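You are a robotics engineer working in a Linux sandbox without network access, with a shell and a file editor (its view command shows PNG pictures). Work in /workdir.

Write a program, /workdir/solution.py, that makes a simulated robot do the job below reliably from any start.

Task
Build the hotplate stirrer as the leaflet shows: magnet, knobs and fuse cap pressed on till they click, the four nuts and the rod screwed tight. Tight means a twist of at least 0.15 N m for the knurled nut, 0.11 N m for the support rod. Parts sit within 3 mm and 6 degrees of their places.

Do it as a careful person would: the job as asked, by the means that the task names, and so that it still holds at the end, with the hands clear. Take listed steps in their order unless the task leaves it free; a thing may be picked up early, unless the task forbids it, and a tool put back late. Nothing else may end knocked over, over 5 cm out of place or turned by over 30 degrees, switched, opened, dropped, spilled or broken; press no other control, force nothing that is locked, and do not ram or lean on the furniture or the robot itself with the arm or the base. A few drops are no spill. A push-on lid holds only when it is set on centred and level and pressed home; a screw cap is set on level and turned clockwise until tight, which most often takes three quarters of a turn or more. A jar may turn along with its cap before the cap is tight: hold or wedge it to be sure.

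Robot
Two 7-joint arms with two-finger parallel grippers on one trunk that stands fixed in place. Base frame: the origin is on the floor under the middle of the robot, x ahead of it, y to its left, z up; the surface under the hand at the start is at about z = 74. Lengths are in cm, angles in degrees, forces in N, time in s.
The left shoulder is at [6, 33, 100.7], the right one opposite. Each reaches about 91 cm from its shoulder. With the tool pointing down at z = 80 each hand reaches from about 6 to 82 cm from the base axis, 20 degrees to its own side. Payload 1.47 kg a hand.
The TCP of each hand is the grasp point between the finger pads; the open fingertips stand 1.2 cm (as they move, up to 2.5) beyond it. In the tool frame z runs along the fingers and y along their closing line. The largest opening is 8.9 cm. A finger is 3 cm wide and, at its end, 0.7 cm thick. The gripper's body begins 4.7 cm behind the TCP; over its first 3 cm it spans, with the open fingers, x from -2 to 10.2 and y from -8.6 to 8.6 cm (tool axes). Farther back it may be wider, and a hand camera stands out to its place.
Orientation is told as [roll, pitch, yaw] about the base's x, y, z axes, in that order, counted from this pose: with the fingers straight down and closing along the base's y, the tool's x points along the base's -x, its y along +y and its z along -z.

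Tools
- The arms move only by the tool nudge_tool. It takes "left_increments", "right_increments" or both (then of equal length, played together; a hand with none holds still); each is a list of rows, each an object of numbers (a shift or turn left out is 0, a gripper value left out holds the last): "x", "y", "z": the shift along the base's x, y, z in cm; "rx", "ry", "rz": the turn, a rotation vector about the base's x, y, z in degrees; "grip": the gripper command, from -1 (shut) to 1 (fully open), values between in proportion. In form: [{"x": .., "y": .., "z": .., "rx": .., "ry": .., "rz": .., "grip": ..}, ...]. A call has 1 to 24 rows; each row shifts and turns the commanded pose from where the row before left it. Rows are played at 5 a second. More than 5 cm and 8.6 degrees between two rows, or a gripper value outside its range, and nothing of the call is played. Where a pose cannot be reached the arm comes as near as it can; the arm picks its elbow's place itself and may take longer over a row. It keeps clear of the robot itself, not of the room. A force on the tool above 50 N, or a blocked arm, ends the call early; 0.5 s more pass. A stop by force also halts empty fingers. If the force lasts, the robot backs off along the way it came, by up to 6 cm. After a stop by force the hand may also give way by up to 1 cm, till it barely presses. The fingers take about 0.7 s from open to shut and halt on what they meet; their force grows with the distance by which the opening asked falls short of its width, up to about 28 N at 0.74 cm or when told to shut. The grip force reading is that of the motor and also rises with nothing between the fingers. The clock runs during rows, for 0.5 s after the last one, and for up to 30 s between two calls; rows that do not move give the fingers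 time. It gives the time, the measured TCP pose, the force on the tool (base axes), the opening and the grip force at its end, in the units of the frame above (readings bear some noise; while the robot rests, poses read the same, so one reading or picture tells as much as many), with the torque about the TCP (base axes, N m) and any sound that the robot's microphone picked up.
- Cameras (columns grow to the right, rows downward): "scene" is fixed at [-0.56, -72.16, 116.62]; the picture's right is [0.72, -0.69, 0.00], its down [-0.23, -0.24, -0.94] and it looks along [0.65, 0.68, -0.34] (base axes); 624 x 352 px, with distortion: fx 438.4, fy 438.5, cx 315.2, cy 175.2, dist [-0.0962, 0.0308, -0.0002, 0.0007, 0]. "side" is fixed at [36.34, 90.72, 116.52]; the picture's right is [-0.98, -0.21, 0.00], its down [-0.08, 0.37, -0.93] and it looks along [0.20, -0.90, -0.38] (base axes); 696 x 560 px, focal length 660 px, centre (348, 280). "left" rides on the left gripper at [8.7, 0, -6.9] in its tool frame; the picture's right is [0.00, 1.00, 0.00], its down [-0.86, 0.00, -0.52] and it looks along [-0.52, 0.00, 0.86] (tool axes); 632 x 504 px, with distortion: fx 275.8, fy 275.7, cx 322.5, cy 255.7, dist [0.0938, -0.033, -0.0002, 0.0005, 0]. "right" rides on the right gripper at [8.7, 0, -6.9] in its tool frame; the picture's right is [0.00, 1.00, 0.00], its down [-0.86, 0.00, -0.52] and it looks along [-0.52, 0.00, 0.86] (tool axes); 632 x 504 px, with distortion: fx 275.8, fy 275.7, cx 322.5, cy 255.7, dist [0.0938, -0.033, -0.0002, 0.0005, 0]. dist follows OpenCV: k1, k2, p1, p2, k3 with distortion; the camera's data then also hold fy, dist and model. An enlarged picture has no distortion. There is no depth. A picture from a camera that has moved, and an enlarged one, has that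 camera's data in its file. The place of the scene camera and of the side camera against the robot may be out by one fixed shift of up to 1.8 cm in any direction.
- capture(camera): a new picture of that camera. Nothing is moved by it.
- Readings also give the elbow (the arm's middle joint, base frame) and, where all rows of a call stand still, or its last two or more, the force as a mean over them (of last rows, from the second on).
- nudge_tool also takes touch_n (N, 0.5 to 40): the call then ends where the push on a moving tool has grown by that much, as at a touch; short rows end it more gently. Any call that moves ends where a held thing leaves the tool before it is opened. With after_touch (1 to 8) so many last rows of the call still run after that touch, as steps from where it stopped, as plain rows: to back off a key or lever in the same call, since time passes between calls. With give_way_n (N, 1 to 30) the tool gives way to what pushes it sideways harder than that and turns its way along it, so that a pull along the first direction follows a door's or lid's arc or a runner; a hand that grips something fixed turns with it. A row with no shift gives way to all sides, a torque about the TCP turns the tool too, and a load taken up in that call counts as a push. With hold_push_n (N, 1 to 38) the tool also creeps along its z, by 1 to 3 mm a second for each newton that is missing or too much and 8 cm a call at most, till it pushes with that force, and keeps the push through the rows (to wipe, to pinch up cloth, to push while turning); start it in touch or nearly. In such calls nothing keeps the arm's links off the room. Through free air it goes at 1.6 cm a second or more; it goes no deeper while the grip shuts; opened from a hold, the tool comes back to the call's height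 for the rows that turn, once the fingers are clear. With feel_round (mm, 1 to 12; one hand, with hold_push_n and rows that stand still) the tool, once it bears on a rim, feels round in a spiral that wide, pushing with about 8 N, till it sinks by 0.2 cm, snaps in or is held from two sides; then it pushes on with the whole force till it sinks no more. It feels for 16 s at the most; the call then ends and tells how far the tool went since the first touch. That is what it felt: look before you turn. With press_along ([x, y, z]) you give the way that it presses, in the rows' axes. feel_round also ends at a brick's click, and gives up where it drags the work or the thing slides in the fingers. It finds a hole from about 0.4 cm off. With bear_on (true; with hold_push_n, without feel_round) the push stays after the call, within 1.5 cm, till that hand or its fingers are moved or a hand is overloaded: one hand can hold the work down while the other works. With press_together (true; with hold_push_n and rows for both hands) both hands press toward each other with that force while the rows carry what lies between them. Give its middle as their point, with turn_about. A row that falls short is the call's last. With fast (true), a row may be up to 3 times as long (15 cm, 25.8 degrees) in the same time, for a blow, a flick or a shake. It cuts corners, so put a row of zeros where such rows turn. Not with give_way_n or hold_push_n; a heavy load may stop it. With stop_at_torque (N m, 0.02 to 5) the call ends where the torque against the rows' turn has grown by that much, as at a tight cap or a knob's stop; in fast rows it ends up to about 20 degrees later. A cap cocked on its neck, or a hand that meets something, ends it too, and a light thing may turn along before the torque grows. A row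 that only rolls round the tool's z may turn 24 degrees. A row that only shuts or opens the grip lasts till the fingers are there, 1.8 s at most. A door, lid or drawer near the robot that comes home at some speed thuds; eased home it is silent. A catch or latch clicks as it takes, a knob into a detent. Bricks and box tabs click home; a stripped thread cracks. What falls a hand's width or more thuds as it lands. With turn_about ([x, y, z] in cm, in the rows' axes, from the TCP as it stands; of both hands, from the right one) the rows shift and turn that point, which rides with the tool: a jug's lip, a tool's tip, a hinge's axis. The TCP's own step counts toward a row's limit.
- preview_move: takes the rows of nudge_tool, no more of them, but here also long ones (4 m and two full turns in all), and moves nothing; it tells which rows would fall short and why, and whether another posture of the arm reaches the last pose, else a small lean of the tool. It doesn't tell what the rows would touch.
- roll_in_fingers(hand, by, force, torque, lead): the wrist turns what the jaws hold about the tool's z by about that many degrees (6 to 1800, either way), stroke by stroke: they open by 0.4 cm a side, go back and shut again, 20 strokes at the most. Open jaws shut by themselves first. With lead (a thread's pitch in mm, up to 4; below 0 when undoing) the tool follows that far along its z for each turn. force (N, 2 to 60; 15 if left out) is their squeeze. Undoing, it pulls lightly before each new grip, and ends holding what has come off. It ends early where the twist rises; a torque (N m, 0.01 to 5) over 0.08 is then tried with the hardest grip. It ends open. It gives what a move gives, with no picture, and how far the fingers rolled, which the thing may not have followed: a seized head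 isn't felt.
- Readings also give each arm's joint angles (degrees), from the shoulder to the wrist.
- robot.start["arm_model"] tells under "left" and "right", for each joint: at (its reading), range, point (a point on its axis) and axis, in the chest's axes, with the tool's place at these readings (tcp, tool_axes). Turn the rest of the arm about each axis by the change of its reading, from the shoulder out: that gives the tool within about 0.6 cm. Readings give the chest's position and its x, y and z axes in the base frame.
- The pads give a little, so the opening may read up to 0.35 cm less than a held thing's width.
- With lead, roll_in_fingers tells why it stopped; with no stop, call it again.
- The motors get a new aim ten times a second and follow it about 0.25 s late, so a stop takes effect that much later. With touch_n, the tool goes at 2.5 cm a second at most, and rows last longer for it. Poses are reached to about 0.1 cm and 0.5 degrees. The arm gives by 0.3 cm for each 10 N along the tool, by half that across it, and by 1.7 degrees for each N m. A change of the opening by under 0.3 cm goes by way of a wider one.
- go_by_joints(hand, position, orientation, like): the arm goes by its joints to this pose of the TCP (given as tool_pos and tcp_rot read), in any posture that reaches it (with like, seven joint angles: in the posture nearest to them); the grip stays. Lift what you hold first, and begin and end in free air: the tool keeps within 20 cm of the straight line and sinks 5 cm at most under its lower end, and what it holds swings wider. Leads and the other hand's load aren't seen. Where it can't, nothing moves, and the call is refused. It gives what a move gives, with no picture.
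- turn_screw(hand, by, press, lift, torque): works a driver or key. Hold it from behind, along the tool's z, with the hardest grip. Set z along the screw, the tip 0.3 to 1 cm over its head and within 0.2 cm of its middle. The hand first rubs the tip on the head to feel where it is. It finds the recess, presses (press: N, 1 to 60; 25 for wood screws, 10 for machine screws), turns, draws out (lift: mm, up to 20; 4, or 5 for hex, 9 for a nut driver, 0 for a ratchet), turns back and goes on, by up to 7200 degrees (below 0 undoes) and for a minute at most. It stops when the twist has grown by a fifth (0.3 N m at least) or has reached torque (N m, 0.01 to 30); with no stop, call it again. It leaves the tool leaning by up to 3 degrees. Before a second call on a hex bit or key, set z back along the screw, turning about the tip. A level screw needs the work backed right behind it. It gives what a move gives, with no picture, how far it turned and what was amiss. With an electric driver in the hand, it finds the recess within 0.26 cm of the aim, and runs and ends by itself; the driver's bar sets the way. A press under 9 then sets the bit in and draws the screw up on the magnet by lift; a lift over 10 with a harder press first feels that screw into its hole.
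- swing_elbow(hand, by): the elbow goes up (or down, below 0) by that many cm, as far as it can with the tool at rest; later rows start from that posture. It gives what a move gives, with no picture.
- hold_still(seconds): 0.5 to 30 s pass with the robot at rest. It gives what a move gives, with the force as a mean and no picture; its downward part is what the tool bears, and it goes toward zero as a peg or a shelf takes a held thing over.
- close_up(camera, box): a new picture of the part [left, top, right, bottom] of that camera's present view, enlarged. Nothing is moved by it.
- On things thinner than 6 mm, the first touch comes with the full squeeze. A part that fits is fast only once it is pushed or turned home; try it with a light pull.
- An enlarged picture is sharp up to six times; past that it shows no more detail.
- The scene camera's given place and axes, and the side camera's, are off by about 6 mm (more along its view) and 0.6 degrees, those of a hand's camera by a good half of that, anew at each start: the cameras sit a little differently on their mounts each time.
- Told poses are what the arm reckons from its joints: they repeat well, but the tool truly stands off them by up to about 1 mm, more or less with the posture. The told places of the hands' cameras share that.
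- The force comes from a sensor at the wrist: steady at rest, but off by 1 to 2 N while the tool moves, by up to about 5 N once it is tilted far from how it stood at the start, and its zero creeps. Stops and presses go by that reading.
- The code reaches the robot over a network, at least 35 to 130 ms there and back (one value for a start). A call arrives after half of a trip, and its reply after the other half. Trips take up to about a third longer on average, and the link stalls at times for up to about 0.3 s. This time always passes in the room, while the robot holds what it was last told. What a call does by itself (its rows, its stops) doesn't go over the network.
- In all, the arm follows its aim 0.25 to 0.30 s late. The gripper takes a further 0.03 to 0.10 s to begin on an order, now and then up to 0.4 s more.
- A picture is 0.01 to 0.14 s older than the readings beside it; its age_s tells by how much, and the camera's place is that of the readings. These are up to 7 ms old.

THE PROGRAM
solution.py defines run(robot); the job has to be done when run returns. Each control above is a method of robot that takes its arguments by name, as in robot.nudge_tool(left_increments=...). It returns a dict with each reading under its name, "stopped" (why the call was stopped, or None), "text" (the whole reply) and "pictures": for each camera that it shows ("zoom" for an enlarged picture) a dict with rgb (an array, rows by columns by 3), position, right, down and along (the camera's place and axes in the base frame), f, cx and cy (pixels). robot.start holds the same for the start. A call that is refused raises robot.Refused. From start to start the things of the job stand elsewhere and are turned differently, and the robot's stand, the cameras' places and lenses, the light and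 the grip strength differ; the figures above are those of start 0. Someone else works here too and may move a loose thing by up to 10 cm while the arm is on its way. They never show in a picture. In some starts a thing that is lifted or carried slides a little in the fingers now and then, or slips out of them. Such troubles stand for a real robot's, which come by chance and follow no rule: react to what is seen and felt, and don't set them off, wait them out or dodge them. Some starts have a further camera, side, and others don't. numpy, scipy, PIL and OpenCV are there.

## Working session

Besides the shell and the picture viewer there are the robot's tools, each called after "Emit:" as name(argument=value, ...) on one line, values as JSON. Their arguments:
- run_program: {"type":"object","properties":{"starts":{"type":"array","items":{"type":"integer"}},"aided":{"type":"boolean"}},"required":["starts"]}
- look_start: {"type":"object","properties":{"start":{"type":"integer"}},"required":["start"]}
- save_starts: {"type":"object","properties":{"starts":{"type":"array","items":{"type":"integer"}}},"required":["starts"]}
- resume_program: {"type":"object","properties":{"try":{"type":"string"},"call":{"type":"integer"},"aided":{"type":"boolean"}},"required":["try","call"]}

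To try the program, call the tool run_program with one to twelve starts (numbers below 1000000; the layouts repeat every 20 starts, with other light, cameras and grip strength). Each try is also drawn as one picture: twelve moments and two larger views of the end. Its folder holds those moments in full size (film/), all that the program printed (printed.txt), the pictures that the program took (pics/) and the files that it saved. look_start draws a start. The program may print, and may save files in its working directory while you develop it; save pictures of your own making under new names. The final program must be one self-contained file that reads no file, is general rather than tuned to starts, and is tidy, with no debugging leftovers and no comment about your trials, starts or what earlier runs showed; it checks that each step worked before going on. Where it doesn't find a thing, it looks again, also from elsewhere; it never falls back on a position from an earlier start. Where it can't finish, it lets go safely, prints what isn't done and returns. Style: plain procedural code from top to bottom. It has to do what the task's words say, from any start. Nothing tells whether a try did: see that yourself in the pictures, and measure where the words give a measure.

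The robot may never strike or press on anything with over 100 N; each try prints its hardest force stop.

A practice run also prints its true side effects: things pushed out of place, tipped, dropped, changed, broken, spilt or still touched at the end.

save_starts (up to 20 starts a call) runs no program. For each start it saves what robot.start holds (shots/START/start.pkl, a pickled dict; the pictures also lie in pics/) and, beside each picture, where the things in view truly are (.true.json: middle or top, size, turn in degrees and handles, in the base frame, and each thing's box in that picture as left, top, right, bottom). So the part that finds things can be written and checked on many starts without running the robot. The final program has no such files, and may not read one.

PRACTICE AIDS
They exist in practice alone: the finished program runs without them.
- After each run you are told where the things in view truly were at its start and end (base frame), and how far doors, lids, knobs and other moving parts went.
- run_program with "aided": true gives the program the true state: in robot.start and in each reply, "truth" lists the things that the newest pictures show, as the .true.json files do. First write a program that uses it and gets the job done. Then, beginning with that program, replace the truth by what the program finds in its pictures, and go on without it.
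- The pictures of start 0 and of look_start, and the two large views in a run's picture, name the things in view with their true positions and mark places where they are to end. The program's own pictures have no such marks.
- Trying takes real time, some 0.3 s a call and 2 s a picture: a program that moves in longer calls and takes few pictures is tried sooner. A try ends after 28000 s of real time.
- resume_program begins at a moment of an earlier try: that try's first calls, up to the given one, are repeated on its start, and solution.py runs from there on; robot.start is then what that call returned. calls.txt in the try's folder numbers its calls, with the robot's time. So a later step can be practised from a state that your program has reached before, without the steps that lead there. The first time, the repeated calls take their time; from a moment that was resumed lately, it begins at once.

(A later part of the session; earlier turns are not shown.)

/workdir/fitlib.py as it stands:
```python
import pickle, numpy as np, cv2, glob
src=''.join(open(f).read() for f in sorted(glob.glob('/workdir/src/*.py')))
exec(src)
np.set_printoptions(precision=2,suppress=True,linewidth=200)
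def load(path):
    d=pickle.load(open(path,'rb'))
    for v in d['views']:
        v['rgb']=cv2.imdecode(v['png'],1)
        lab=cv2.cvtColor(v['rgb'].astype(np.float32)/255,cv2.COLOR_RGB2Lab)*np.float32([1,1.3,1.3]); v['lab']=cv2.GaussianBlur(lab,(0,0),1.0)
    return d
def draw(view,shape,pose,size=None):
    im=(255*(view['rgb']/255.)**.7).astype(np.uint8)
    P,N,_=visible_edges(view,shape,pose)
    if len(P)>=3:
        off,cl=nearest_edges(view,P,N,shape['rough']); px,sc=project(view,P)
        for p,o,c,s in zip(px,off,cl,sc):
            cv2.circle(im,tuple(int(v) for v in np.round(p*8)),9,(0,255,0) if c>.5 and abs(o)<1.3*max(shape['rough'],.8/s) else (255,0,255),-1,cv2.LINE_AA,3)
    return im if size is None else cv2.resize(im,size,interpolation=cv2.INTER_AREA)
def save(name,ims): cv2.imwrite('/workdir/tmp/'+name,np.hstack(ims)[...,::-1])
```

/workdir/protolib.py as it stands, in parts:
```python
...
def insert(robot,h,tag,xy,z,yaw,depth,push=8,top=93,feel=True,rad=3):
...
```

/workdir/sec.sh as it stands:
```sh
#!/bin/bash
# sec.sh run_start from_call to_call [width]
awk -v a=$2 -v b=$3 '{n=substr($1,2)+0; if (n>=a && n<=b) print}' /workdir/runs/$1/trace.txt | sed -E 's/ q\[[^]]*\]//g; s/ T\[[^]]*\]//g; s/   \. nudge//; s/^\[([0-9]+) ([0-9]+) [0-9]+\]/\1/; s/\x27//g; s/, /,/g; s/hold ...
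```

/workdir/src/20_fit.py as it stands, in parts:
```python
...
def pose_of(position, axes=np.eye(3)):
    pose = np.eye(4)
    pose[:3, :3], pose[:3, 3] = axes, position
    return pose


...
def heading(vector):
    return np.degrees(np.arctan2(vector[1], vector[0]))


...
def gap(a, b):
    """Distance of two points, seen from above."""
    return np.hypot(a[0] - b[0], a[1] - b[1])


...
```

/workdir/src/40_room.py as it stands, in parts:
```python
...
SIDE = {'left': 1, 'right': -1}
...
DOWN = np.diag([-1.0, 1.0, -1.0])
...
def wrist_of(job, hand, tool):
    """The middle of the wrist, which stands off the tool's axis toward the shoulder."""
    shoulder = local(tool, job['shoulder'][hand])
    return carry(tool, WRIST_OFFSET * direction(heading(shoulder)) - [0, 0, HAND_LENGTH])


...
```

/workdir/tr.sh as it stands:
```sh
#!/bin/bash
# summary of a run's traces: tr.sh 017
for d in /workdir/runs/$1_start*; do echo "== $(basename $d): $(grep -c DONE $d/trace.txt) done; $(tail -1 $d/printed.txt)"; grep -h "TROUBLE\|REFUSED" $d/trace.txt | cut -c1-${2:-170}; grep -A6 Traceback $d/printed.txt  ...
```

View /workdir/tmp/a.png

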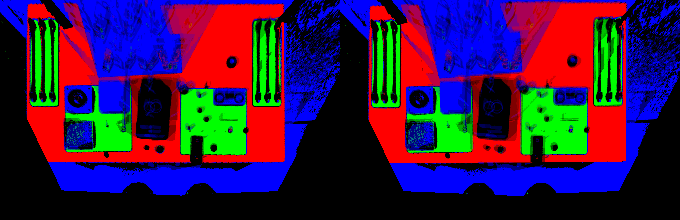

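```bash
cd /workdir; ./tr.sh 024 140 | grep -v "^==.*20 done" | sort | uniq -c | sort -k2 | cut -c1-200 | head -60; cat > tmp/t2.py <<'E'
import sys; sys.path.insert(0,'/workdir')
from fitlib import *
import re
job=dict(shoulder={h:np.array([6,33*s,100.7]) for h,s in SIDE.items()})
R=[]
for f in sorted(glob.glob('/workdir/runs/024*/trace.txt')):
    for l in open(f):
        for m in re.finditer(r' ([lr]) (\[[^]]*\]) (\[[^]]*\]) F.*?q(\[[^]]*\])',l):
            h='left' if m.group(1)=='l' else 'right'
            T=pose_of(eval(m.group(2)),Rotation.from_euler('xyz',eval(m.group(3)),degrees=True).as_matrix()@DOWN)
            w=wrist_of(job,h,T); inw=-SIDE[h]*heading(w-job['shoulder'][h])
            if inw>49: R.append((round(inw),f[23:31],l.split()[0],h[0],T[:3,3].round().tolist(),round(gap(w,job['shoulder'][h])),m.group(4)))
seen=set()
for r in sorted(R):
    k=(r[0]//2,r[1])
    if k not in seen: seen.add(k); print(*r)
E
python3 tmp/t2.py
```

```text
      1 == 024_start121: 2 done; robot time 428, real 878, cpu 88, calls 200, MB 238
      1 == 024_start124: 7 done; robot time 637, real 1393, cpu 95, calls 359, MB 231
      1 == 024_start125: 18 done; robot time 1793, real 4329, cpu 184, calls 956, MB 233
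      1 == 024_start126: 3 done; robot time 566, real 1208, cpu 81, calls 330, MB 226
      1 [134 262 528] TROUBLE in build_in RuntimeError('the housing is not where it was')
      1 [199 415 857] TROUBLE in build_in LookupError('no motor was found')
      1 [220 412 874] TROUBLE in build_in RuntimeError('the cap has left the fingers')
      1 [246 450 1039] TROUBLE in build_in RuntimeError('the left arm did not get to [ 26. -23.  81.]')
      1 [254 463 1067] REFUSED go_by_joints it found no way there; nothing moved
      1 [254 463 1067] TROUBLE in build_in Refused('it found no way there; nothing moved')
      1 [255 485 1013] TROUBLE in build_in RuntimeError('the right arm did not get to [34. 23. 79.]')
      1 [265 483 1107] TROUBLE in build_in RuntimeError('the left arm did not get to [ 26. -23.  80.]')
      1 [275 497 1135] TROUBLE in build_in RuntimeError('the left arm did not get to [ 26. -23.  81.]')
      1 [283 509 1158] REFUSED go_by_joints it found no way there; nothing moved
      1 [283 509 1158] TROUBLE in build_in Refused('it found no way there; nothing moved')
      1 [293 523 1185] TROUBLE in build_in RuntimeError('the left arm did not get to [ 26. -23.  81.]')
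      1 [303 541 1219] TROUBLE in build_in RuntimeError('the left arm did not get to [ 26. -23.  81.]')
      1 [313 556 1248] TROUBLE in build_in RuntimeError('the left arm did not get to [ 26. -23.  81.]')
      1 [318 578 1348] TROUBLE in build_in RuntimeError('the left arm did not get to [ 28. -29.  79.]')
      1 [325 577 1285] TROUBLE in build_in RuntimeError('the left arm did not get to [ 26. -23.  81.]')
      1 [327 628 1276] TROUBLE in build_in RuntimeError('the fingers missed the panel')
      1 [331 610 1401] TROUBLE in build_in RuntimeError('the left arm did not get to [ 27. -29.  79.]')
      1 [333 588 1308] REFUSED go_by_joints it found no way there; nothing moved
      1 [333 588 1308] TROUBLE in build_in Refused('it found no way there; nothing moved')
      1 [342 641 1454] REFUSED go_by_joints it found no way there; nothing moved
      1 [342 641 1454] TROUBLE in build_in Refused('it found no way there; nothing moved')
      1 [344 608 1345] TROUBLE in build_in RuntimeError('the left arm did not get to [ 26. -23.  80.]')
      1 [354 626 1378] TROUBLE in build_in RuntimeError('the left arm did not get to [ 26. -23.  81.]')
      1 [357 677 1514] TROUBLE in build_in RuntimeError('the left arm did not get to [ 29. -29.  80.]')
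      1 [370 710 1567] TROUBLE in build_in RuntimeError('the left arm did not get to [ 28. -29.  79.]')
      1 [382 651 1575] TROUBLE in build_in RuntimeError('the spacer does not go into its seat')
      1 [414 713 1577] TROUBLE in build_in RuntimeError('the fingers missed the spacer')
      1 [52 132 280] TROUBLE in set_housing RuntimeError('the fingers missed the nut')
      1 [743 1308 3445] TROUBLE in build_in RuntimeError('the top plate has left the hands')
      1 [763 1338 3520] REFUSED nudge_tool row 1 steps farther than a row can; nothing moved
      1 [766 1345 3540] TROUBLE in build_in Refused('row 1 steps farther than a row can; nothing moved')
      1 [783 1358 3754] TROUBLE in build_in RuntimeError('the top plate has left the hands')
      1 [809 1500 3932] TROUBLE in build_in RuntimeError('the top plate has left the hands')
      1 [852 1585 4079] TROUBLE in build_in RuntimeError('the top plate has left the hands')
      1 [871 1506 4041] TROUBLE in build_in RuntimeError('the rod does not get tight')
      1 [879 1633 4023] TROUBLE in build_in RuntimeError('the top plate has left the hands')
      1 [885 1642 4044] TROUBLE in build_in RuntimeError('the hands have no room at the top plate')
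      1 [891 1653 4066] TROUBLE in build_in RuntimeError('the hands have no room at the top plate')
      1 [897 1665 4089] TROUBLE in build_in RuntimeError('the hands have no room at the top plate')
      1 [903 1677 4112] TROUBLE in build_in RuntimeError('the hands have no room at the top plate')
      1 [909 1689 4137] TROUBLE in build_in RuntimeError('the hands have no room at the top plate')
      1 [915 1701 4161] TROUBLE in build_in RuntimeError('the hands have no room at the top plate')
      1 [921 1713 4185] TROUBLE in build_in RuntimeError('the hands have no room at the top plate')
      1 [927 1725 4207] TROUBLE in build_in RuntimeError('the hands have no room at the top plate')
      1 [933 1737 4227] TROUBLE in build_in RuntimeError('the hands have no room at the top plate')
      1 [939 1748 4247] TROUBLE in build_in RuntimeError('the hands have no room at the top plate')
      1 [955 1788 4322] TROUBLE in build_in RuntimeError('the top plate has left the hands')
49 122/trac [852 r [52.0, 4.0, 97.0] 36 [-58, -43, 89, 132, -48, -9, -86]
49 123/trac [32 l [38.0, -4.0, 79.0] 41 [39, 18, 10, 126, -5, 36, -127]
49 125/trac [45 r [41.0, 7.0, 86.0] 46 [23, 22, 29, 110, -13, 52, -61]
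49 128/trac [506 l [46.0, -13.0, 104.0] 53 [32, 30, 27, 68, -13, 85, -112]
49 129/trac [21 r [39.0, 5.0, 87.0] 43 [92, 18, -45, 118, 17, 50, -112]
49 130/trac [860 r [52.0, -4.0, 94.0] 35 [-17, 15, 67, 130, -97, 58, -55]
50 120/trac [245 r [38.0, 5.0, 88.0] 43 [18, 14, 34, 117, -10, 52, -43]
50 121/trac [100 l [45.0, -14.0, 93.0] 53 [83, 36, -45, 84, 26, 71, -55]
50 122/trac [865 r [62.0, 6.0, 91.0] 51 [-82, -63, 110, 100, -2, 27, -100]
50 125/trac [420 r [40.0, 7.0, 86.0] 44 [25, 19, 26, 114, -11, 49, -39]
50 129/trac [257 r [39.0, 7.0, 86.0] 44 [20, 19, 32, 115, -14, 49, -52]
51 123/trac [113 r [43.0, 13.0, 89.0] 52 [40, 29, 14, 92, -8, 61, -106]
51 124/trac [222 r [33.0, 1.0, 88.0] 36 [29, 0, 22, 132, 0, 48, 129]
51 128/trac [177 r [47.0, 3.0, 86.0] 37 [110, 27, -64, 134, -9, 10, 58]
51 130/trac [864 r [57.0, -4.0, 91.0] 47 [6, 39, 54, 104, -88, 92, -49]
52 120/trac [41 r [38.0, 8.0, 87.0] 45 [27, 18, 26, 113, -10, 52, -123]
52 123/trac [463 r [39.0, 8.0, 88.0] 45 [70, 17, -20, 111, 7, 53, -58]
52 124/trac [117 r [27.0, -6.0, 86.0] 27 [17, -18, 35, 150, 14, 45, -81]
52 128/trac [176 r [47.0, 3.0, 88.0] 37 [115, 24, -70, 133, -11, 13, 57]
52 130/trac [241 r [43.0, 15.0, 99.0] 53 [45, 28, 9, 76, -4, 77, -67]
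53 125/trac [510 l [40.0, -14.0, 82.0] 50 [21, 38, 39, 100, -28, 53, -119]
53 129/trac [836 r [50.0, 6.0, 97.0] 36 [22, 7, 28, 125, -98, 35, -61]
54 125/trac [479 l [36.0, -8.0, 87.0] 43 [12, 20, 45, 116, -18, 52, -137]
54 129/trac [325 l [40.0, -13.0, 87.0] 49 [57, 25, -3, 101, 2, 55, -71]
55 120/trac [871 r [59.0, 6.0, 91.0] 53 [33, 40, 27, 88, -82, 79, -58]
55 123/trac [290 l [31.0, -3.0, 87.0] 37 [36, 3, 20, 131, -1, 46, -129]
56 120/trac [489 l [37.0, -14.0, 80.0] 49 [51, 31, 6, 104, -4, 46, -92]
56 123/trac [288 l [31.0, -3.0, 87.0] 37 [38, 3, 18, 131, -2, 46, -68]
56 125/trac [798 l [39.0, -17.0, 86.0] 53 [38, 34, 24, 92, -15, 58, -111]
56 129/trac [459 l [41.0, -18.0, 79.0] 55 [45, 42, 14, 88, -12, 52, -117]
58 120/trac [866 r [49.0, 6.0, 97.0] 38 [22, 8, 34, 124, -89, 48, -61]
58 123/trac [246 r [32.0, 8.0, 88.0] 41 [34, 10, 25, 121, -5, 50, -32]
58 129/trac [445 l [37.0, -18.0, 86.0] 52 [56, 30, 3, 94, -2, 56, -39]
58 130/trac [859 r [47.0, -3.0, 97.0] 32 [-15, -9, 65, 136, -77, 44, -59]
60 123/trac [170 r [33.0, 13.0, 88.0] 45 [39, 18, 22, 110, -8, 53, -116]
60 129/trac [451 l [36.0, -18.0, 80.0] 52 [47, 36, 16, 97, -12, 49, -109]
62 123/trac [845 r [48.0, 18.0, 94.0] 45 [65, 24, -6, 107, -87, 39, -61]
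62 125/trac [206 r [40.0, 13.0, 104.0] 44 [5, 14, 62, 100, -35, 66, -70]
64 125/trac [254 r [31.0, 17.0, 104.0] 48 [66, 17, -3, 84, 1, 80, 85]
65 123/trac [394 r [34.0, -17.0, 80.0] 32 [58, 15, 0, 141, -51, 69, 157]
66 123/trac [855 r [53.0, 19.0, 91.0] 57 [67, 46, -6, 76, -63, 68, -66]
67 125/trac [732 l [28.0, -18.0, 104.0] 48 [65, 16, 2, 84, -1, 80, -97]
68 124/trac [257 l [28.0, -23.0, 87.0] 53 [50, 33, 23, 92, -14, 59, -71]
68 125/trac [214 r [38.0, 24.0, 77.0] 53 [70, 44, -6, 92, -31, 36, -79]
69 123/trac [844 r [42.0, 17.0, 97.0] 42 [69, 14, -4, 115, -83, 45, -64]
70 123/trac [356 l [25.0, -20.0, 104.0] 48 [68, 16, 3, 84, 0, 80, -92]
70 124/trac [243 l [31.0, -9.0, 104.0] 36 [12, -12, 51, 118, -10, 57, 50]
70 125/trac [207 r [37.0, 24.0, 104.0] 52 [33, 35, 54, 75, -53, 80, -80]
72 125/trac [250 r [37.0, 12.0, 104.0] 38 [32, -3, 34, 120, -51, 49, 72]
73 123/trac [331 l [24.0, -21.0, 102.0] 49 [73, 17, 0, 87, -4, 76, 99]
75 125/trac [273 r [34.0, 23.0, 80.0] 48 [81, 37, -11, 103, -57, 36, -69]
76 123/trac [315 l [34.0, -10.0, 104.0] 37 [-19, -38, 76, 123, 0, 45, 39]
76 124/trac [322 l [26.0, -23.0, 83.0] 50 [70, 31, 5, 101, -25, 47, -28]
76 125/trac [255 r [33.0, 21.0, 86.0] 46 [80, 26, -9, 108, -49, 40, 110]
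78 123/trac [328 l [34.0, -10.0, 104.0] 38 [57, -3, 15, 119, -51, 62, 125]
78 124/trac [246 l [25.0, -22.0, 88.0] 47 [79, 21, -4, 107, -20, 47, 68]
78 125/trac [257 r [31.0, 21.0, 89.0] 46 [92, 23, -20, 110, -43, 41, 107]
81 124/trac [244 l [26.0, -22.0, 104.0] 47 [30, 21, 59, 93, -46, 75, 75]
81 125/trac [251 r [34.0, 23.0, 104.0] 47 [46, 20, 38, 98, -70, 69, 103]
82 123/trac [344 l [29.0, -20.0, 107.0] 47 [86, 14, -8, 90, -34, 73, -60]
85 123/trac [316 l [30.0, -21.0, 104.0] 47 [-38, -39, 101, 102, -10, 53, 68]
86 123/trac [329 l [31.0, -20.0, 104.0] 46 [64, 15, 21, 100, -61, 75, 122]
```

```bash
cd /workdir; ./sec.sh 024_start125 318 342 200; echo; ./sec.sh 024_start130 405 428 200
```

```text
318 inspect #30 panel [ 71.88 -32.62  75.65] yaw 168.6 tilt 10.5 support 0.69 moved [ 0.01 -0.06  0.29] TRUE [71.9,-32.5,75.5] 169 T10
318 plan right cost 2.6 lean 0 drop 0.00 take [ 72.39 -32.66  77.85] w191 put [40.73  2.09 82.73] w40 cpu 0.6
318 pick panel
319  20  r [72.99,-32.57,81.32] [1.6,-10.5,168.7] F[-1.0,0.0,-0.3] w5.41/0  
320  1  r [73.1,-32.7,81.38] [1.6,-10.4,168.6] F[-0.8,0.5,-0.1] w5.41/0  
321  1  r [73.01,-32.72,81.2] [1.6,-10.5,168.6] F[-1.1,-0.2,0.0] w5.41/0  
322  1  r [73.09,-32.65,81.33] [2.1,-10.3,168.6] F[-0.8,0.2,-0.3] w5.41/0  
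323  11 {touch_n: 4} r [72.37,-32.69,77.77] [1.7,-10.4,168.5] F[-0.9,0.4,0.0] w5.41/0  
324  1  r [72.34,-32.56,77.89] [1.7,-10.4,168.6] F[-0.3,0.5,-0.4] w5.41/0  
325  1  r [72.42,-32.7,77.72] [1.6,-10.0,168.6] F[-0.8,-0.1,-0.2] w5.41/0  
326  1  r [72.39,-32.67,77.94] [1.7,-10.4,168.5] F[-0.6,0.0,-0.4] w5.41/0  
327  1  r [72.39,-32.65,77.96] [1.7,-10.4,168.6] F[-0.36,0.0,-0.59] w0.00/15  
327 TROUBLE in build_in RuntimeError(the fingers missed the panel)
327 recover
327 let_go
328  1  r [72.39,-32.65,77.96] [1.7,-10.4,168.6] F[-0.29,0.01,-0.53] w0.81/0  
329  4  r [72.72,-32.73,81.91] [1.7,-10.3,168.5] F[-0.6,0.3,-0.2] w0.81/0  
329 build_in (panel,-8.9,0,5.8,7.4,5)
330  5  r [71.89,-32.62,93.14] [-0.4,-0.1,-179.5] F[-0.4,-0.4,0.1] w0.81/0  
332  9  r [71.89,-32.57,93.11] [0.0,0.0,-119.7] F[-0.8,-0.1,0.0] w0.81/0  
333 inspect #31 panel [ 73.95 -31.96  74.98] yaw 105.1 tilt 0.0 support 0.25 moved [ 2.06  0.66 -0.67] TRUE [78.0,-35.9,74.7] -180 T0
334  12  r [56.74,-56.67,104.02] [0.5,0.1,-145.2] F[-0.2,-0.2,0.1] w0.81/0  
335  16  l [50.42,39.69,101.99] [0.1,0.0,23.5] F[-0.5,-0.1,0.4] w8.88/0  
337  12  l [78.53,28.6,100.99] [-10.5,-33.6,14.5] F[-0.6,-0.6,0.2] w8.88/0  
339  15  l [46.42,1.8,102.01] [0.2,-0.1,2.4] F[-0.5,0.0,0.0] w8.88/0  
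341  21  l [70.46,7.59,104.05] [-4.5,24.8,147.9] F[-0.5,-0.3,0.7] w8.88/0  

406  10  r [72.71,-29.5,86.88] [0.0,-0.2,-46.9] F[0.5,0.0,0.1] w2.18/0  
407 inspect #56 spacer [ 73.15 -29.57  75.  ] yaw 58.5 tilt 86.3 support 0.76 moved [ 0.44 -0.02 -0.8 ] TRUE [73.2,-29.5,74.7] 175 T90
407 plan right cost 7.4 lean 35 drop 0.00 take [ 70.93 -29.41  76.93] w212 put [ 43.63 -12.84  83.05] w145 cpu 0.3
407 set_aside spacer
407 plan right cost 5.3 lean 35 drop 0.41 take [ 71.37 -29.45  76.96] w211 put [ 67.5  -31.57  77.66] w259 cpu 0.5
407 pick spacer
408  21  r [68.35,-29.29,78.64] [-0.2,58.7,175.9] F[0.7,0.7,0.8] w2.81/0  
409  1  r [68.36,-29.19,78.74] [-0.1,58.7,175.5] F[0.2,0.8,0.3] w2.81/0  
410  1  r [68.42,-29.23,78.83] [0.8,59.0,176.8] F[0.6,0.5,0.5] w2.81/0  
411  1  r [68.32,-29.31,78.79] [-0.1,58.7,176.0] F[0.5,0.8,0.4] w2.81/0  
412  11 {touch_n: 4} r [71.43,-29.37,76.85] [0.0,58.6,175.6] F[0.6,0.6,0.6] w2.81/0  
413  1  r [71.36,-29.43,76.98] [0.0,58.6,176.1] F[0.4,0.6,0.6] w2.81/0  
414  1  r [71.38,-29.47,77.0] [0.0,58.6,176.1] F[0.42,0.65,0.42] w0.00/21  
414 TROUBLE in build_in RuntimeError(the fingers missed the spacer)
414 recover
414 let_go
415  1  r [71.38,-29.47,77.0] [0.0,58.6,176.1] F[0.36,0.58,0.36] w0.82/0  
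416  5  r [67.95,-29.21,79.1] [0.0,58.6,176.0] F[0.4,0.9,0.7] w0.82/0  
416 build_in (spacer,-2.89,-5.0,5.95,9.33,4)
417  10  r [73.18,-29.57,86.03] [0.1,0.1,152.6] F[0.4,0.3,0.1] w0.82/0  
419  9  r [73.18,-29.53,86.05] [-0.1,0.1,93.0] F[0.3,0.3,0.2] w0.82/0  
420 inspect #57 spacer [ 72.89 -29.96  75.43] yaw -172.9 tilt 64.8 support 0.31 moved [-0.26 -0.39  0.43] TRUE [76.7,-36.7,74.7] -98 T90
421  14  r [56.7,-56.79,103.94] [0.2,-0.1,65.0] F[0.1,-0.1,0.3] w0.82/0  
422  12  l [48.01,44.07,102.04] [0.1,-0.2,29.6] F[-0.3,0.1,0.1] w8.89/0  
424  12  l [76.01,32.94,101.08] [-10.5,-33.4,18.1] F[0.1,-0.3,0.3] w8.89/0  
426  15  l [43.86,6.09,102.08] [0.1,-0.1,4.5] F[0.1,-0.1,0.4] w8.89/0  
428  21  l [68.14,12.11,104.07] [-4.6,24.6,150.4] F[-0.3,0.0,0.0] w8.89/0  
```

```bash
cd /workdir; ./sec.sh 024_start120 338 400 210 | grep -v "^[0-9]*  [0-9]*  [lr] "
```

```text
339 seen_home #50 spacer [55.2   5.75 81.04] yaw 81.4 tilt 0.5 support 1.00 moved [ 0.02 -0.02  0.18] TRUE [55.2,5.7,81.0] -119 T0
339 DONE spacer
339 build_in (spacer,7.109999999999999,-5.0,5.95,9.33,4)
344 inspect #51 spacer [ 43.22 -19.2   75.9 ] yaw -0.0 tilt 0.0 support 0.89 moved [-0.33 -0.03  0.1 ] TRUE [43.4,-19.2,75.6] -168 T0
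344 plan right cost 0.0 lean 0 drop 0.00 take [ 43.22 -19.2   78.43] w56 put [55.05 -4.24 83.39] w62 cpu 0.1
344 pick spacer
346  10 {touch_n: 4} r [43.27,-19.21,78.37] [0.4,0.2,-35.3] F[-0.5,0.3,-0.6] w2.83/0  
350 lift
351  5 {touch_n: 9} r [43.18,-19.19,80.43] [0.1,-0.2,-35.3] F[-0.5,0.3,-0.7] w1.60/28  
351 put_in (spacer,7.109999999999999,-5.0,5.95,9.33,4)
353 check_hold #52 spacer [55.01 -4.26 85.45] yaw -32.3 tilt 0.2 support 0.76 moved [-0.08  0.01 -0.02] TRUE [55.2,-4.4,85.2] -165 T1
354 track_housing #53 housing [48.06  0.7  78.49] yaw -1.0 tilt 0.1 support 0.67 moved [ 0.06 -0.16 -0.07] TRUE [48.0,0.7,78.7] -1 T0
358  2 {touch_n: 4} r [55.23,-4.46,87.18] [0.5,0.1,-32.3] F[-0.5,0.1,-0.7] w1.60/28  
362  24 {touch_n: 2.5} r [55.21,-4.37,87.14] [0.1,-0.3,-31.9] F[-0.2,0.1,-0.4] w1.60/28 STOP 3 (right hand): the force on the tool changed by as much as was asked; the  
363  5 {HP: 4,feel_round: 3} r [54.98,-4.27,83.74] [0.1,-0.3,-31.9] F[-0.6,-0.18,1.15] w1.60/28 STOP 5 (right hand): it sank and bears again,or is held from two sides; the com [the right tool went since the fir
364  9 {touch_n: 9} r [55.0,-4.22,87.9] [0.1,-0.3,-31.9] F[-0.7,-0.1,-1.0] w1.60/28  
365 check_hold #54 spacer [54.92 -4.22 85.32] yaw -31.9 tilt 0.3 support 0.79 moved [-0.02 -0.   -0.02] TRUE [55.1,-4.3,85.1] -165 T1
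366 track_housing #55 housing [48.    0.6  78.54] yaw -0.6 tilt 0.1 support 0.81 moved [-0.06 -0.1   0.05] TRUE [48.0,0.7,78.7] -1 T0
370  2 {touch_n: 4} r [55.12,-4.47,87.24] [0.2,0.4,-31.9] F[0.0,0.3,-0.9] w1.60/28  
372  24 {touch_n: 2.5} r [55.19,-4.5,87.15] [-0.2,0.1,-31.9] F[-0.5,0.1,-0.4] w1.60/28 STOP 4 (right hand): the force on the tool changed by as much as was asked; the  
373  5 {HP: 4,feel_round: 3} r [54.98,-4.29,83.77] [0.0,-0.1,-31.9] F[-0.62,0.16,1.18] w1.60/28 STOP 5 (right hand): it sank and bears again,or is held from two sides; the com [the right tool went since the fir
374  9 {touch_n: 9} r [55.0,-4.29,88.0] [0.1,-0.1,-31.9] F[-0.2,0.3,-0.8] w1.60/28  
375 check_hold #56 spacer [54.91 -4.3  85.41] yaw -31.9 tilt 0.2 support 0.78 moved [ 0.   -0.02 -0.02] TRUE [55.1,-4.4,85.2] -165 T0
376 track_housing #57 housing [47.98  0.59 78.58] yaw -0.7 tilt 0.1 support 0.82 moved [-0.02 -0.01  0.03] TRUE [48.0,0.7,78.7] -1 T0
379  2 {touch_n: 4} r [55.17,-4.47,87.34] [0.0,-0.1,-31.9] F[-0.3,0.4,-0.2] w1.60/28  
380  24 {touch_n: 2.5} r [55.19,-4.49,87.16] [0.0,-0.1,-31.9] F[-0.1,0.3,-0.3] w1.60/28 STOP 3 (right hand): the force on the tool changed by as much as was asked; the  
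381  5 {HP: 4,feel_round: 3} r [54.97,-4.25,83.76] [-0.2,-0.2,-31.9] F[-0.6,0.24,1.16] w1.60/27 STOP 5 (right hand): it sank and bears again,or is held from two sides; the com [the right tool went since the fir
382  9 {touch_n: 9} r [54.96,-4.22,88.0] [-0.2,-0.2,-31.9] F[-0.4,0.5,-0.7] w1.60/28  
382 TROUBLE in build_in RuntimeError(the spacer does not go into its seat)
382 recover
382 set_down
387  14 {touch_n: 3} r [43.27,-19.11,78.41] [0.1,-0.4,-35.3] F[-0.3,0.4,0.8] w1.60/28  
387 let_go
389 build_in (spacer,7.109999999999999,-5.0,5.95,9.33,4)
393 inspect #58 spacer [ 43.25 -19.2   75.85] yaw -0.0 tilt 0.0 support 0.85 moved [ 0.06 -0.07  0.04] TRUE [43.4,-19.2,75.6] -168 T0
393 plan right cost 0.0 lean 0 drop 0.00 take [ 43.24 -19.28  78.14] w116 put [55.04 -4.5  83.4 ] w119 cpu 0.1
393 pick spacer
398  11 {touch_n: 4} r [43.34,-19.3,78.17] [0.0,-0.2,-96.2] F[-0.1,0.4,-0.5] w2.81/0  
400 lift
```

```bash
cd /workdir; awk '{n=substr($1,2)+0; if (n>=826 && n<=935) print}' runs/024_start129/trace.txt | sed -E 's/ q\[[^]]*\]//g; s/   \. nudge//; s/^\[([0-9]+) ([0-9]+) [0-9]+\]/\1/; s/, /,/g' | grep -E "^[0-9]+  (20|1)  l.* r |^[0-9]+ [a-zA-Z]|torque" | sed -E 's/F\[[^]]*\]//g' | cut -c1-200
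```

```text
827  14 {'stop_at_torque': 0.06} l [60.48,7.55,98.86] [0.1,0.4,-86.7]  T[0.03,-0.12,0.0] w1.00/28 stopped in row 3 (left hand): the torque grew by the amount asked; the commanded pose is n 
830  12 {'stop_at_torque': 0.06} l [60.31,7.68,98.83] [-0.1,0.2,-159.3]  T[-0.04,-0.04,0.0] w1.00/28 stopped in row 5 (left hand): the torque grew by the amount asked; the commanded pose is n 
832 tighten_rod rod
834 helping_pose [60.44  7.77 91.31] z[ 0.85  0.15 -0.5 ] x[-0.49 -0.09 -0.87] cpu 0.9
841  20  l [60.43,7.71,100.41] [-0.2,0.2,140.2]  T[0.08,-0.16,-0.08] w1.00/28 r [60.41,7.77,91.34] [0.0,-59.5,-19.9]  T[-0.18,-0.52,0.12] w0.92/28  
842  1  l [60.42,7.71,100.41] [-0.2,0.2,140.2]  T[0.05,-0.15,0.01] w2.52/0 r [60.41,7.77,91.33] [-1.0,-59.6,-19.1]  T[-0.2,-0.49,0.0] w2.44/0  
846  20  l [60.44,7.73,100.43] [-0.2,0.0,139.9]  T[0.02,-0.1,-0.07] w1.00/28 r [60.44,7.75,91.36] [0.0,-59.9,-20.0]  T[-0.19,-0.54,0.07] w0.92/28  
847  1  l [60.44,7.73,100.43] [-0.2,0.1,139.9]  T[0.04,-0.14,0.0] w2.52/0 r [60.44,7.75,91.35] [0.0,-59.9,-20.0]  T[-0.22,-0.54,-0.02] w2.44/0  
851  20  l [60.42,7.76,100.43] [-0.2,-0.1,139.9]  T[0.02,-0.17,-0.06] w1.00/28 r [60.43,7.76,91.37] [-0.1,-59.8,-19.8]  T[-0.22,-0.49,0.06] w0.92/28  
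852  1  l [60.42,7.76,100.43] [-0.2,-0.1,139.9]  T[0.07,-0.14,0.01] w2.52/0 r [60.43,7.74,91.34] [0.0,-59.8,-19.8]  T[-0.21,-0.54,0.01] w2.44/0  
856  20  l [60.42,7.77,100.45] [-0.1,0.2,140.2]  T[-0.07,-0.09,-0.01] w1.00/28 r [60.46,7.76,91.37] [-0.3,-59.5,-19.6]  T[0.03,-0.53,0.05] w0.92/28  
857  1  l [60.42,7.76,100.45] [-0.2,0.1,140.2]  T[0.07,-0.12,0.02] w2.52/0 r [60.45,7.76,91.36] [-0.1,-60.0,-19.9]  T[-0.2,-0.52,0.03] w2.44/0  
861  20  l [60.42,7.76,100.42] [-0.1,-0.1,140.0]  T[0.05,-0.11,-0.05] w1.00/28 r [60.43,7.74,91.29] [0.0,-59.9,-20.0]  T[-0.22,-0.56,0.03] w0.92/28  
862  1  l [60.43,7.77,100.42] [-0.1,-0.1,140.0]  T[0.07,-0.11,0.02] w2.52/0 r [60.44,7.74,91.28] [0.0,-59.9,-19.9]  T[-0.24,-0.54,-0.01] w2.44/0  
866  20  l [60.45,7.75,100.43] [-0.1,0.1,140.1]  T[0.03,-0.13,-0.07] w1.00/28 r [60.44,7.75,91.33] [-0.1,-59.9,-19.6]  T[-0.23,-0.52,0.06] w0.96/28  
867  1  l [60.45,7.75,100.43] [-0.2,0.1,140.1]  T[0.04,-0.14,0.01] w2.52/0 r [60.44,7.76,91.32] [-0.1,-59.9,-20.1]  T[-0.23,-0.54,0.01] w2.44/0  
871 TROUBLE in build_in RuntimeError('the rod does not get tight')
871 recover
871 let_go
873 build_in ('rod',11.31,5,5.8,7.1,4)
877 inspect #90 rod [60.35  7.59 90.87] yaw 0.0 tilt 0.0 support 0.68 moved [-0.09 -0.18  0.51] 
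877 plan left cost 0.8 lean 0 drop 0.00 take [60.35  7.59 98.85] w119 put [60.48  7.67 99.14] w319 cpu 0.0
877 pick rod
880 screw_down
880 free_windings (339,15) cpu 0.1
881  13 {'stop_at_torque': 0.06} l [60.31,7.74,98.81] [0.3,0.1,-10.1]  T[0.03,-0.11,0.04] w1.00/28  
885  14 {'stop_at_torque': 0.06} l [60.45,7.72,98.7] [0.2,-0.2,-10.2]  T[0.07,-0.16,0.04] w1.00/28  
889  14 {'stop_at_torque': 0.06} l [60.49,7.71,98.54] [0.1,-0.4,-10.1]  T[0.03,-0.2,0.03] w0.96/28  
893  14 {'stop_at_torque': 0.06} l [60.44,7.73,98.51] [-0.2,0.2,140.4]  T[0.07,-0.14,0.01] w0.96/28 stopped in row 10 (left hand): the torque grew by the amount asked; the commanded pose is  
896  7 {'stop_at_torque': 0.06} l [60.41,7.78,98.5] [-0.2,0.2,117.9]  T[0.08,-0.09,-0.11] w1.00/28 stopped in row 3 (left hand): the torque grew by the amount asked; the commanded pose is n 
898 tighten_rod rod
900 helping_pose [60.3   7.78 91.32] z[ 0.85  0.15 -0.5 ] x[-0.49 -0.09 -0.87] cpu 1.0
906  20  l [60.34,7.83,100.46] [-0.1,-0.4,139.7]  T[0.09,-0.14,0.04] w1.00/28 r [60.33,7.82,91.4] [0.0,-60.1,-20.0]  T[-0.21,-0.52,0.13] w0.92/28  
907  1  l [60.3,7.71,100.43] [-0.1,-0.4,139.7]  T[0.02,-0.15,0.01] w2.52/0 r [60.32,7.83,91.41] [0.0,-60.1,-20.1]  T[-0.19,-0.5,0.05] w2.44/0  
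911  20  l [60.33,7.83,100.44] [0.1,-0.2,140.0]  T[0.19,-0.14,0.04] w1.00/28 r [60.36,7.79,91.42] [0.0,-59.9,-19.8]  T[-0.18,-0.49,0.15] w0.92/28  
912  1  l [60.27,7.74,100.48] [0.1,-0.2,139.8]  T[0.03,-0.11,0.02] w2.52/0 r [60.29,7.82,91.39] [0.2,-60.2,-20.2]  T[-0.22,-0.58,0.03] w2.44/0  
916 let_go
919 seen_home #91 rod [60.31  7.57 90.26] yaw -10.1 tilt 0.9 support 0.79 moved [-0.18 -0.13 -0.11] 
919 DONE rod
```

```bash
cd /workdir; cat > tmp/t_twist.py <<'E'
import sys,glob,re
for f in sorted(glob.glob('/workdir/runs/%s*/trace.txt'%sys.argv[1])):
    L=open(f).read().split('\n'); out=[]; nuts=[]; mode=None
    for i,l in enumerate(L):
        if '] tighten_rod' in l: mode='rod'; out.append('|')
        elif '] tighten_nut' in l: mode='nut'; nuts.append('|'); y0=None
        elif '] let_go' in l or '] build_in' in l: mode=None
        T=re.findall(r'T\[([^]]*)\]',l)
        if mode=='rod' and len(T)==2 and 'nudge 20' in l:
            T2=re.findall(r'T\[([^]]*)\]',L[i+1]); z=lambda T:[float(t.split(',')[2]) for t in T]
            out.append('%.2f'%(sum(z(T))-sum(z(T2))))
        if mode=='nut' and T:
            yaw=float(re.search(r'\] \[([^]]*)\] F',l).group(1).split(',')[2]); tz=float(T[0].split(',')[2])
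            if 'nudge 24' in l: nuts.append('%s%.0fdeg T%.2f'%('' if 'stopped' in l else 'NOSTOP ',(y0-yaw)%360,tz-t0))
            y0,t0=yaw,tz
    print(f[14:26],' '.join(nuts),'   rod',' '.join(out))
E
python3 tmp/t_twist.py 024
```

```text
024_start120 | NOSTOP 48deg T0.03 NOSTOP 48deg T0.04 14deg T-0.11 | 0deg T0.01 | 13deg T-0.06 | 8deg T-0.08    rod | 0.20 0.14
024_start121     rod 
024_start122 | 9deg T-0.07 | 12deg T-0.14 | 16deg T-0.15 | 2deg T-0.12    rod | 0.19 0.09
024_start123 | 15deg T-0.09 | 3deg T-0.06 | 4deg T-0.04 | 5deg T0.01    rod | 0.14 0.09
024_start124     rod 
024_start125 | 15deg T-0.04 | 21deg T-0.11 | 8deg T-0.09 | 5deg T-0.19    rod 
024_start126     rod 
024_start127 | 30deg T-0.14 | 8deg T-0.11 | 16deg T-0.09 | 11deg T-0.11    rod | 0.15 0.19
024_start128 | 34deg T-0.09 | NOSTOP 48deg T0.01 NOSTOP 48deg T0.02 23deg T-0.11 | NOSTOP 48deg T0.10 3deg T-0.15 | 2deg T-0.18    rod | 0.19 0.20
024_start129 | 3deg T-0.12 | 6deg T-0.08 | 2deg T-0.09 | 0deg T-0.08    rod | 0.03 0.02 -0.02 -0.01 -0.03 -0.03 | 0.11 0.14
024_start130 | 17deg T-0.17 | 5deg T-0.06 | 8deg T-0.13 | 8deg T-0.05    rod | 0.21 0.12
024_start133 | 14deg T-0.06 | 6deg T-0.10 | 1deg T-0.04 | 8deg T-0.08    rod | 0.14 0.16
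```

```bash
cd /workdir; grep -il "crack" runs/*/trace.txt | head; cat t_plan.py; cat ed.py; grep -h "plate_way" runs/024*/trace.txt | cut -c1-250
```

```text
import sys,time,pickle,os
import numpy as np
from bundle import load_src
import t_find as F
V=load_src(); globals().update({k:v for k,v in V.items() if not k.startswith('__')})
W={**pickle.load(open('tmp/world_8.pkl','rb')),**pickle.load(open('tmp/world_16.pkl','rb'))}
def fake(s):
    f=f'tmp/chart_{s}.pkl'
    if not os.path.exists(f): pickle.dump(chart_of(F.overviews(s)),open(f,'wb'))
    class R: start=pickle.load(open(f'shots/{s}/start.pkl','rb'))
    job=new_job(R); job['things']=[dict(t) for t in W[s]]; job['chart']=pickle.load(open(f,'rb'))
    for t in job['things']:
        if t['kind']=='top': t['pose'][2,3]=76.2
        if t['kind']=='housing': t['pose'][2,3]=74
    return job
def desc(m):
    if m is None: return 'NONE'
    g=m['grasp']; return '%s%.1f'%(m['hand'][0],m['cost'])+('/L%.0f'%tilt_of(g['pose']@pose_of([0,0,0],DOWN)) if g['pose'][2,2]>-.99 else '')
if __name__=='__main__':
  for s in list(map(int,sys.argv[1:])):
    job=fake(s); t0=time.time(); H=things_of(job,'housing')[0]; P=housing_place(job)
    print('start',s,'housing',H['pose'][:2,3].round(1),'->',(P-H['pose'])[:2,3],[t['kind'] for t in in_the_way(job,P)],'%.1fs'%(time.time()-t0),end=' ')
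    for t in in_the_way(job,P):
        m=plan(job,t,free_places(job,t,['right'],[dict(H,pose=P)]),55,True); print('aside',desc(m),end=' ')
        if m: t['pose']=shifted(m['put']@np.linalg.inv(m['grasp']['pose']),[0,0,-m['grasp']['drop']]); print(t['pose'][:3,3].round(1),end=' ')
    print('drag',desc(plan(job,H,[(0,P)],35,False))); H['pose']=P
    for step in STEPS:
        kind=step[0]; loose=sorted([t for t in things_of(job,kind) if 'seat' not in t],key=lambda t:t['pose'][0,3])
        if not loose: print(kind[:4]+':MISSING',end=' '); continue
        t=loose[0]; t0=time.time(); o=''
        if kind!='top':
          for k in range(2):
            seat=seat_of(job,step,THREADS[kind][0] if kind in THREADS else None)
            up=kind in (*CLICKING,*THREADS,'shield','heater')
            m=plan(job,t,[(0,p) for p in like_poses(kind,seat) if p[2,2]>0],0 if up else 35,False); o+=desc(m)
            if m is None or (m['cost']>6 and not k and kind not in ON_MAT):
                m=plan(job,t,free_places(job,t,[h for h in SIDE if reach_over(job,h,seat[:3,3]+[0,0,5])>1.5] or SIDE,[]),55,True); o+='>'+desc(m)+'>'
                if m: t['pose']=shifted(m['put']@np.linalg.inv(m['grasp']['pose']),[0,0,-m['grasp']['drop']])
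            else: break
          if kind in THREADS and m:
            try: o+=str(free_windings(job,m['hand'],m['put'][:3,3]-[0,0,.55],m['grasp']['width']+LOOSE,all_but(job,t)))
            except RuntimeError: o+='NOROOM'
        else:
            st=min(like_poses('top',t['pose']),key=lambda p:abs(heading(p[:3,0]))); se=squared_up('top',st,seat_of(job,step))
            try:
                S_,H_=plate_way(job,st,se,all_but(job,t)); o=' '.join('%s lean%.0f spare%.1f w%.0f-%.0f'%(h[0],180-tilt_of(H_[h]),min(spare_reach(job,h,p@H_[h]) for p in S_),min(winding(job,h,p@H_[h]) for p in S_),max(winding(job,h,p@H_[h]) for p in S_)) for h in SIDE)+' aside%.0f'%(min(p[1,3] for p in S_)-se[1,3])
            except RuntimeError: o='NOWAY'
        t['pose']=seat_of(job,step); t['seat']=0
        if kind=='rod':
            try:
                u=m['hand']; h='left' if u=='right' else 'right'; U=pointing_down(job,u,carry(t['pose'],[0,0,20.6]),180+15*SIDE[u]); job['read'][u+'_tool_pos']=U[:3,3]; job['read'][u+'_tcp_rot']=Rotation.from_matrix(U[:3,:3]@DOWN).as_euler('xyz',degrees=True)
                T=helping_pose(job,h,t); o+=' help %s z%.1f lean%.0f from%.0f(sh%.0f) spare%.1f w%.0f room%.2f hand%.2f'%(h[0],T[2,3],180-tilt_of(T),heading(-T[:3,2]),heading(job['shoulder'][h]-T[:3,3]),spare_reach(job,h,T),winding(job,h,T),arm_room(job,h,T,hand_points(3.1),all_but(job,t)).min(),arm_room(job,h,T,hand_points(3.1),[dict(kind='hand',pose=U)]).min())
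            except RuntimeError: o+=' NOCOLLAR'
        print(kind[:4]+':'+o+('[%.0fs]'%(time.time()-t0) if time.time()-t0>2 else ''),end=' ')
    print()
def sub(f,a,b,n=1):
    s=open('/workdir/src/'+f).read(); assert s.count(a)>=1,(f,a); open('/workdir/src/'+f,'w').write(s.replace(a,b) if n==0 else s.replace(a,b,n))
def cut(f,start,end,new):
    s=open('/workdir/src/'+f).read(); i=s.index(start); j=s.index(end,i) if end else len(s); open('/workdir/src/'+f,'w').write(s[:i]+new+s[j:])
[754 1303 3598] plate_way left [0.   7.92 3.81] z[ 0.   -0.17 -0.98] x[ 1. -0.  0.] right [ 0.   -7.92  3.81] z[ 0.    0.17 -0.98] x[ 1. -0. -0.] cpu 2.8
[789 1364 3769] plate_way left [0.   7.92 3.81] z[ 0.   -0.17 -0.98] x[ 1. -0.  0.] right [ 0.   -7.92  3.81] z[ 0.    0.17 -0.98] x[ 1. -0. -0.] cpu 1.4
[723 1263 3348] plate_way left [0.   7.92 3.81] z[ 0.   -0.17 -0.98] x[ 1. -0.  0.] right [-1.51 -8.93  2.92] z[ 0.26  0.38 -0.89] x[0.82 0.4  0.41] cpu 2.1
[749 1314 3460] plate_way left [0.   7.5  3.97] z[ 0.  0. -1.] x[ 1. -0.  0.] right [ 0.   -7.92  3.81] z[ 0.    0.17 -0.98] x[ 1. -0. -0.] cpu 1.1
[772 1351 3555] plate_way left [0.   7.92 3.81] z[ 0.   -0.17 -0.98] x[ 1. -0.  0.] right [ 0.   -7.92  3.81] z[ 0.    0.17 -0.98] x[ 1. -0. -0.] cpu 1.1
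[763 1374 3529] plate_way left [0.   7.5  3.97] z[ 0.  0. -1.] x[ 1. -0.  0.] right [-1.05 -9.21  2.89] z[ 0.22  0.42 -0.88] x[0.67 0.59 0.45] cpu 4.6
[859 1585 3923] plate_way left [0.   7.5  3.97] z[ 0.  0. -1.] x[ 1. -0.  0.] right [-1.25 -8.78  3.33] z[ 0.13  0.29 -0.95] x[0.85 0.45 0.25] cpu 4.7
[945 1759 4266] plate_way left [0.   7.5  3.97] z[ 0.  0. -1.] x[ 1. -0.  0.] right [ 0.   -7.92  3.81] z[ 0.    0.17 -0.98] x[ 1. -0. -0.] cpu 1.8
[730 1317 3570] plate_way left [0.   7.92 3.81] z[ 0.   -0.17 -0.98] x[ 1. -0.  0.] right [-1.61 -8.44  3.39] z[ 0.15  0.26 -0.95] x[0.95 0.22 0.21] cpu 2.3
[794 1460 3866] plate_way left [-1.27  7.86  3.97] z[ 0.  0. -1.] x[ 0.97 -0.26  0.  ] right [ 0.28 -9.04  3.44] z[ 0.39  0.46 -0.8 ] x[ 0.9  -0.35  0.24] cpu 5.9
[835 1546 4012] plate_way left [-1.27  7.86  3.97] z[ 0.  0. -1.] x[ 0.97 -0.26  0.  ] right [-1.48 -8.96  2.91] z[ 0.24  0.4  -0.88] x[0.82 0.39 0.41] cpu 3.1
[858 1592 4093] plate_way left [-1.27  7.86  3.97] z[ 0.  0. -1.] x[ 0.97 -0.26  0.  ] right [ 0.   -7.92  3.81] z[ 0.    0.17 -0.98] x[ 1. -0. -0.] cpu 1.2
[764 1302 3432] plate_way left [0.   7.5  3.97] z[ 0.  0. -1.] x[ 1. -0.  0.] right [-1.58 -8.47  3.38] z[ 0.14  0.28 -0.95] x[0.95 0.22 0.2 ] cpu 2.2
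[773 1394 3558] plate_way left [0.   7.5  3.97] z[ 0.  0. -1.] x[ 1. -0.  0.] right [ 0.   -7.92  3.81] z[ 0.    0.17 -0.98] x[ 1. -0. -0.] cpu 3.3
[707 1232 3205] plate_way left [0.   7.92 3.81] z[ 0.   -0.17 -0.98] x[ 1. -0.  0.] right [-1.58 -8.85  2.96] z[ 0.29  0.35 -0.89] x[0.82 0.4  0.42] cpu 2.4
```

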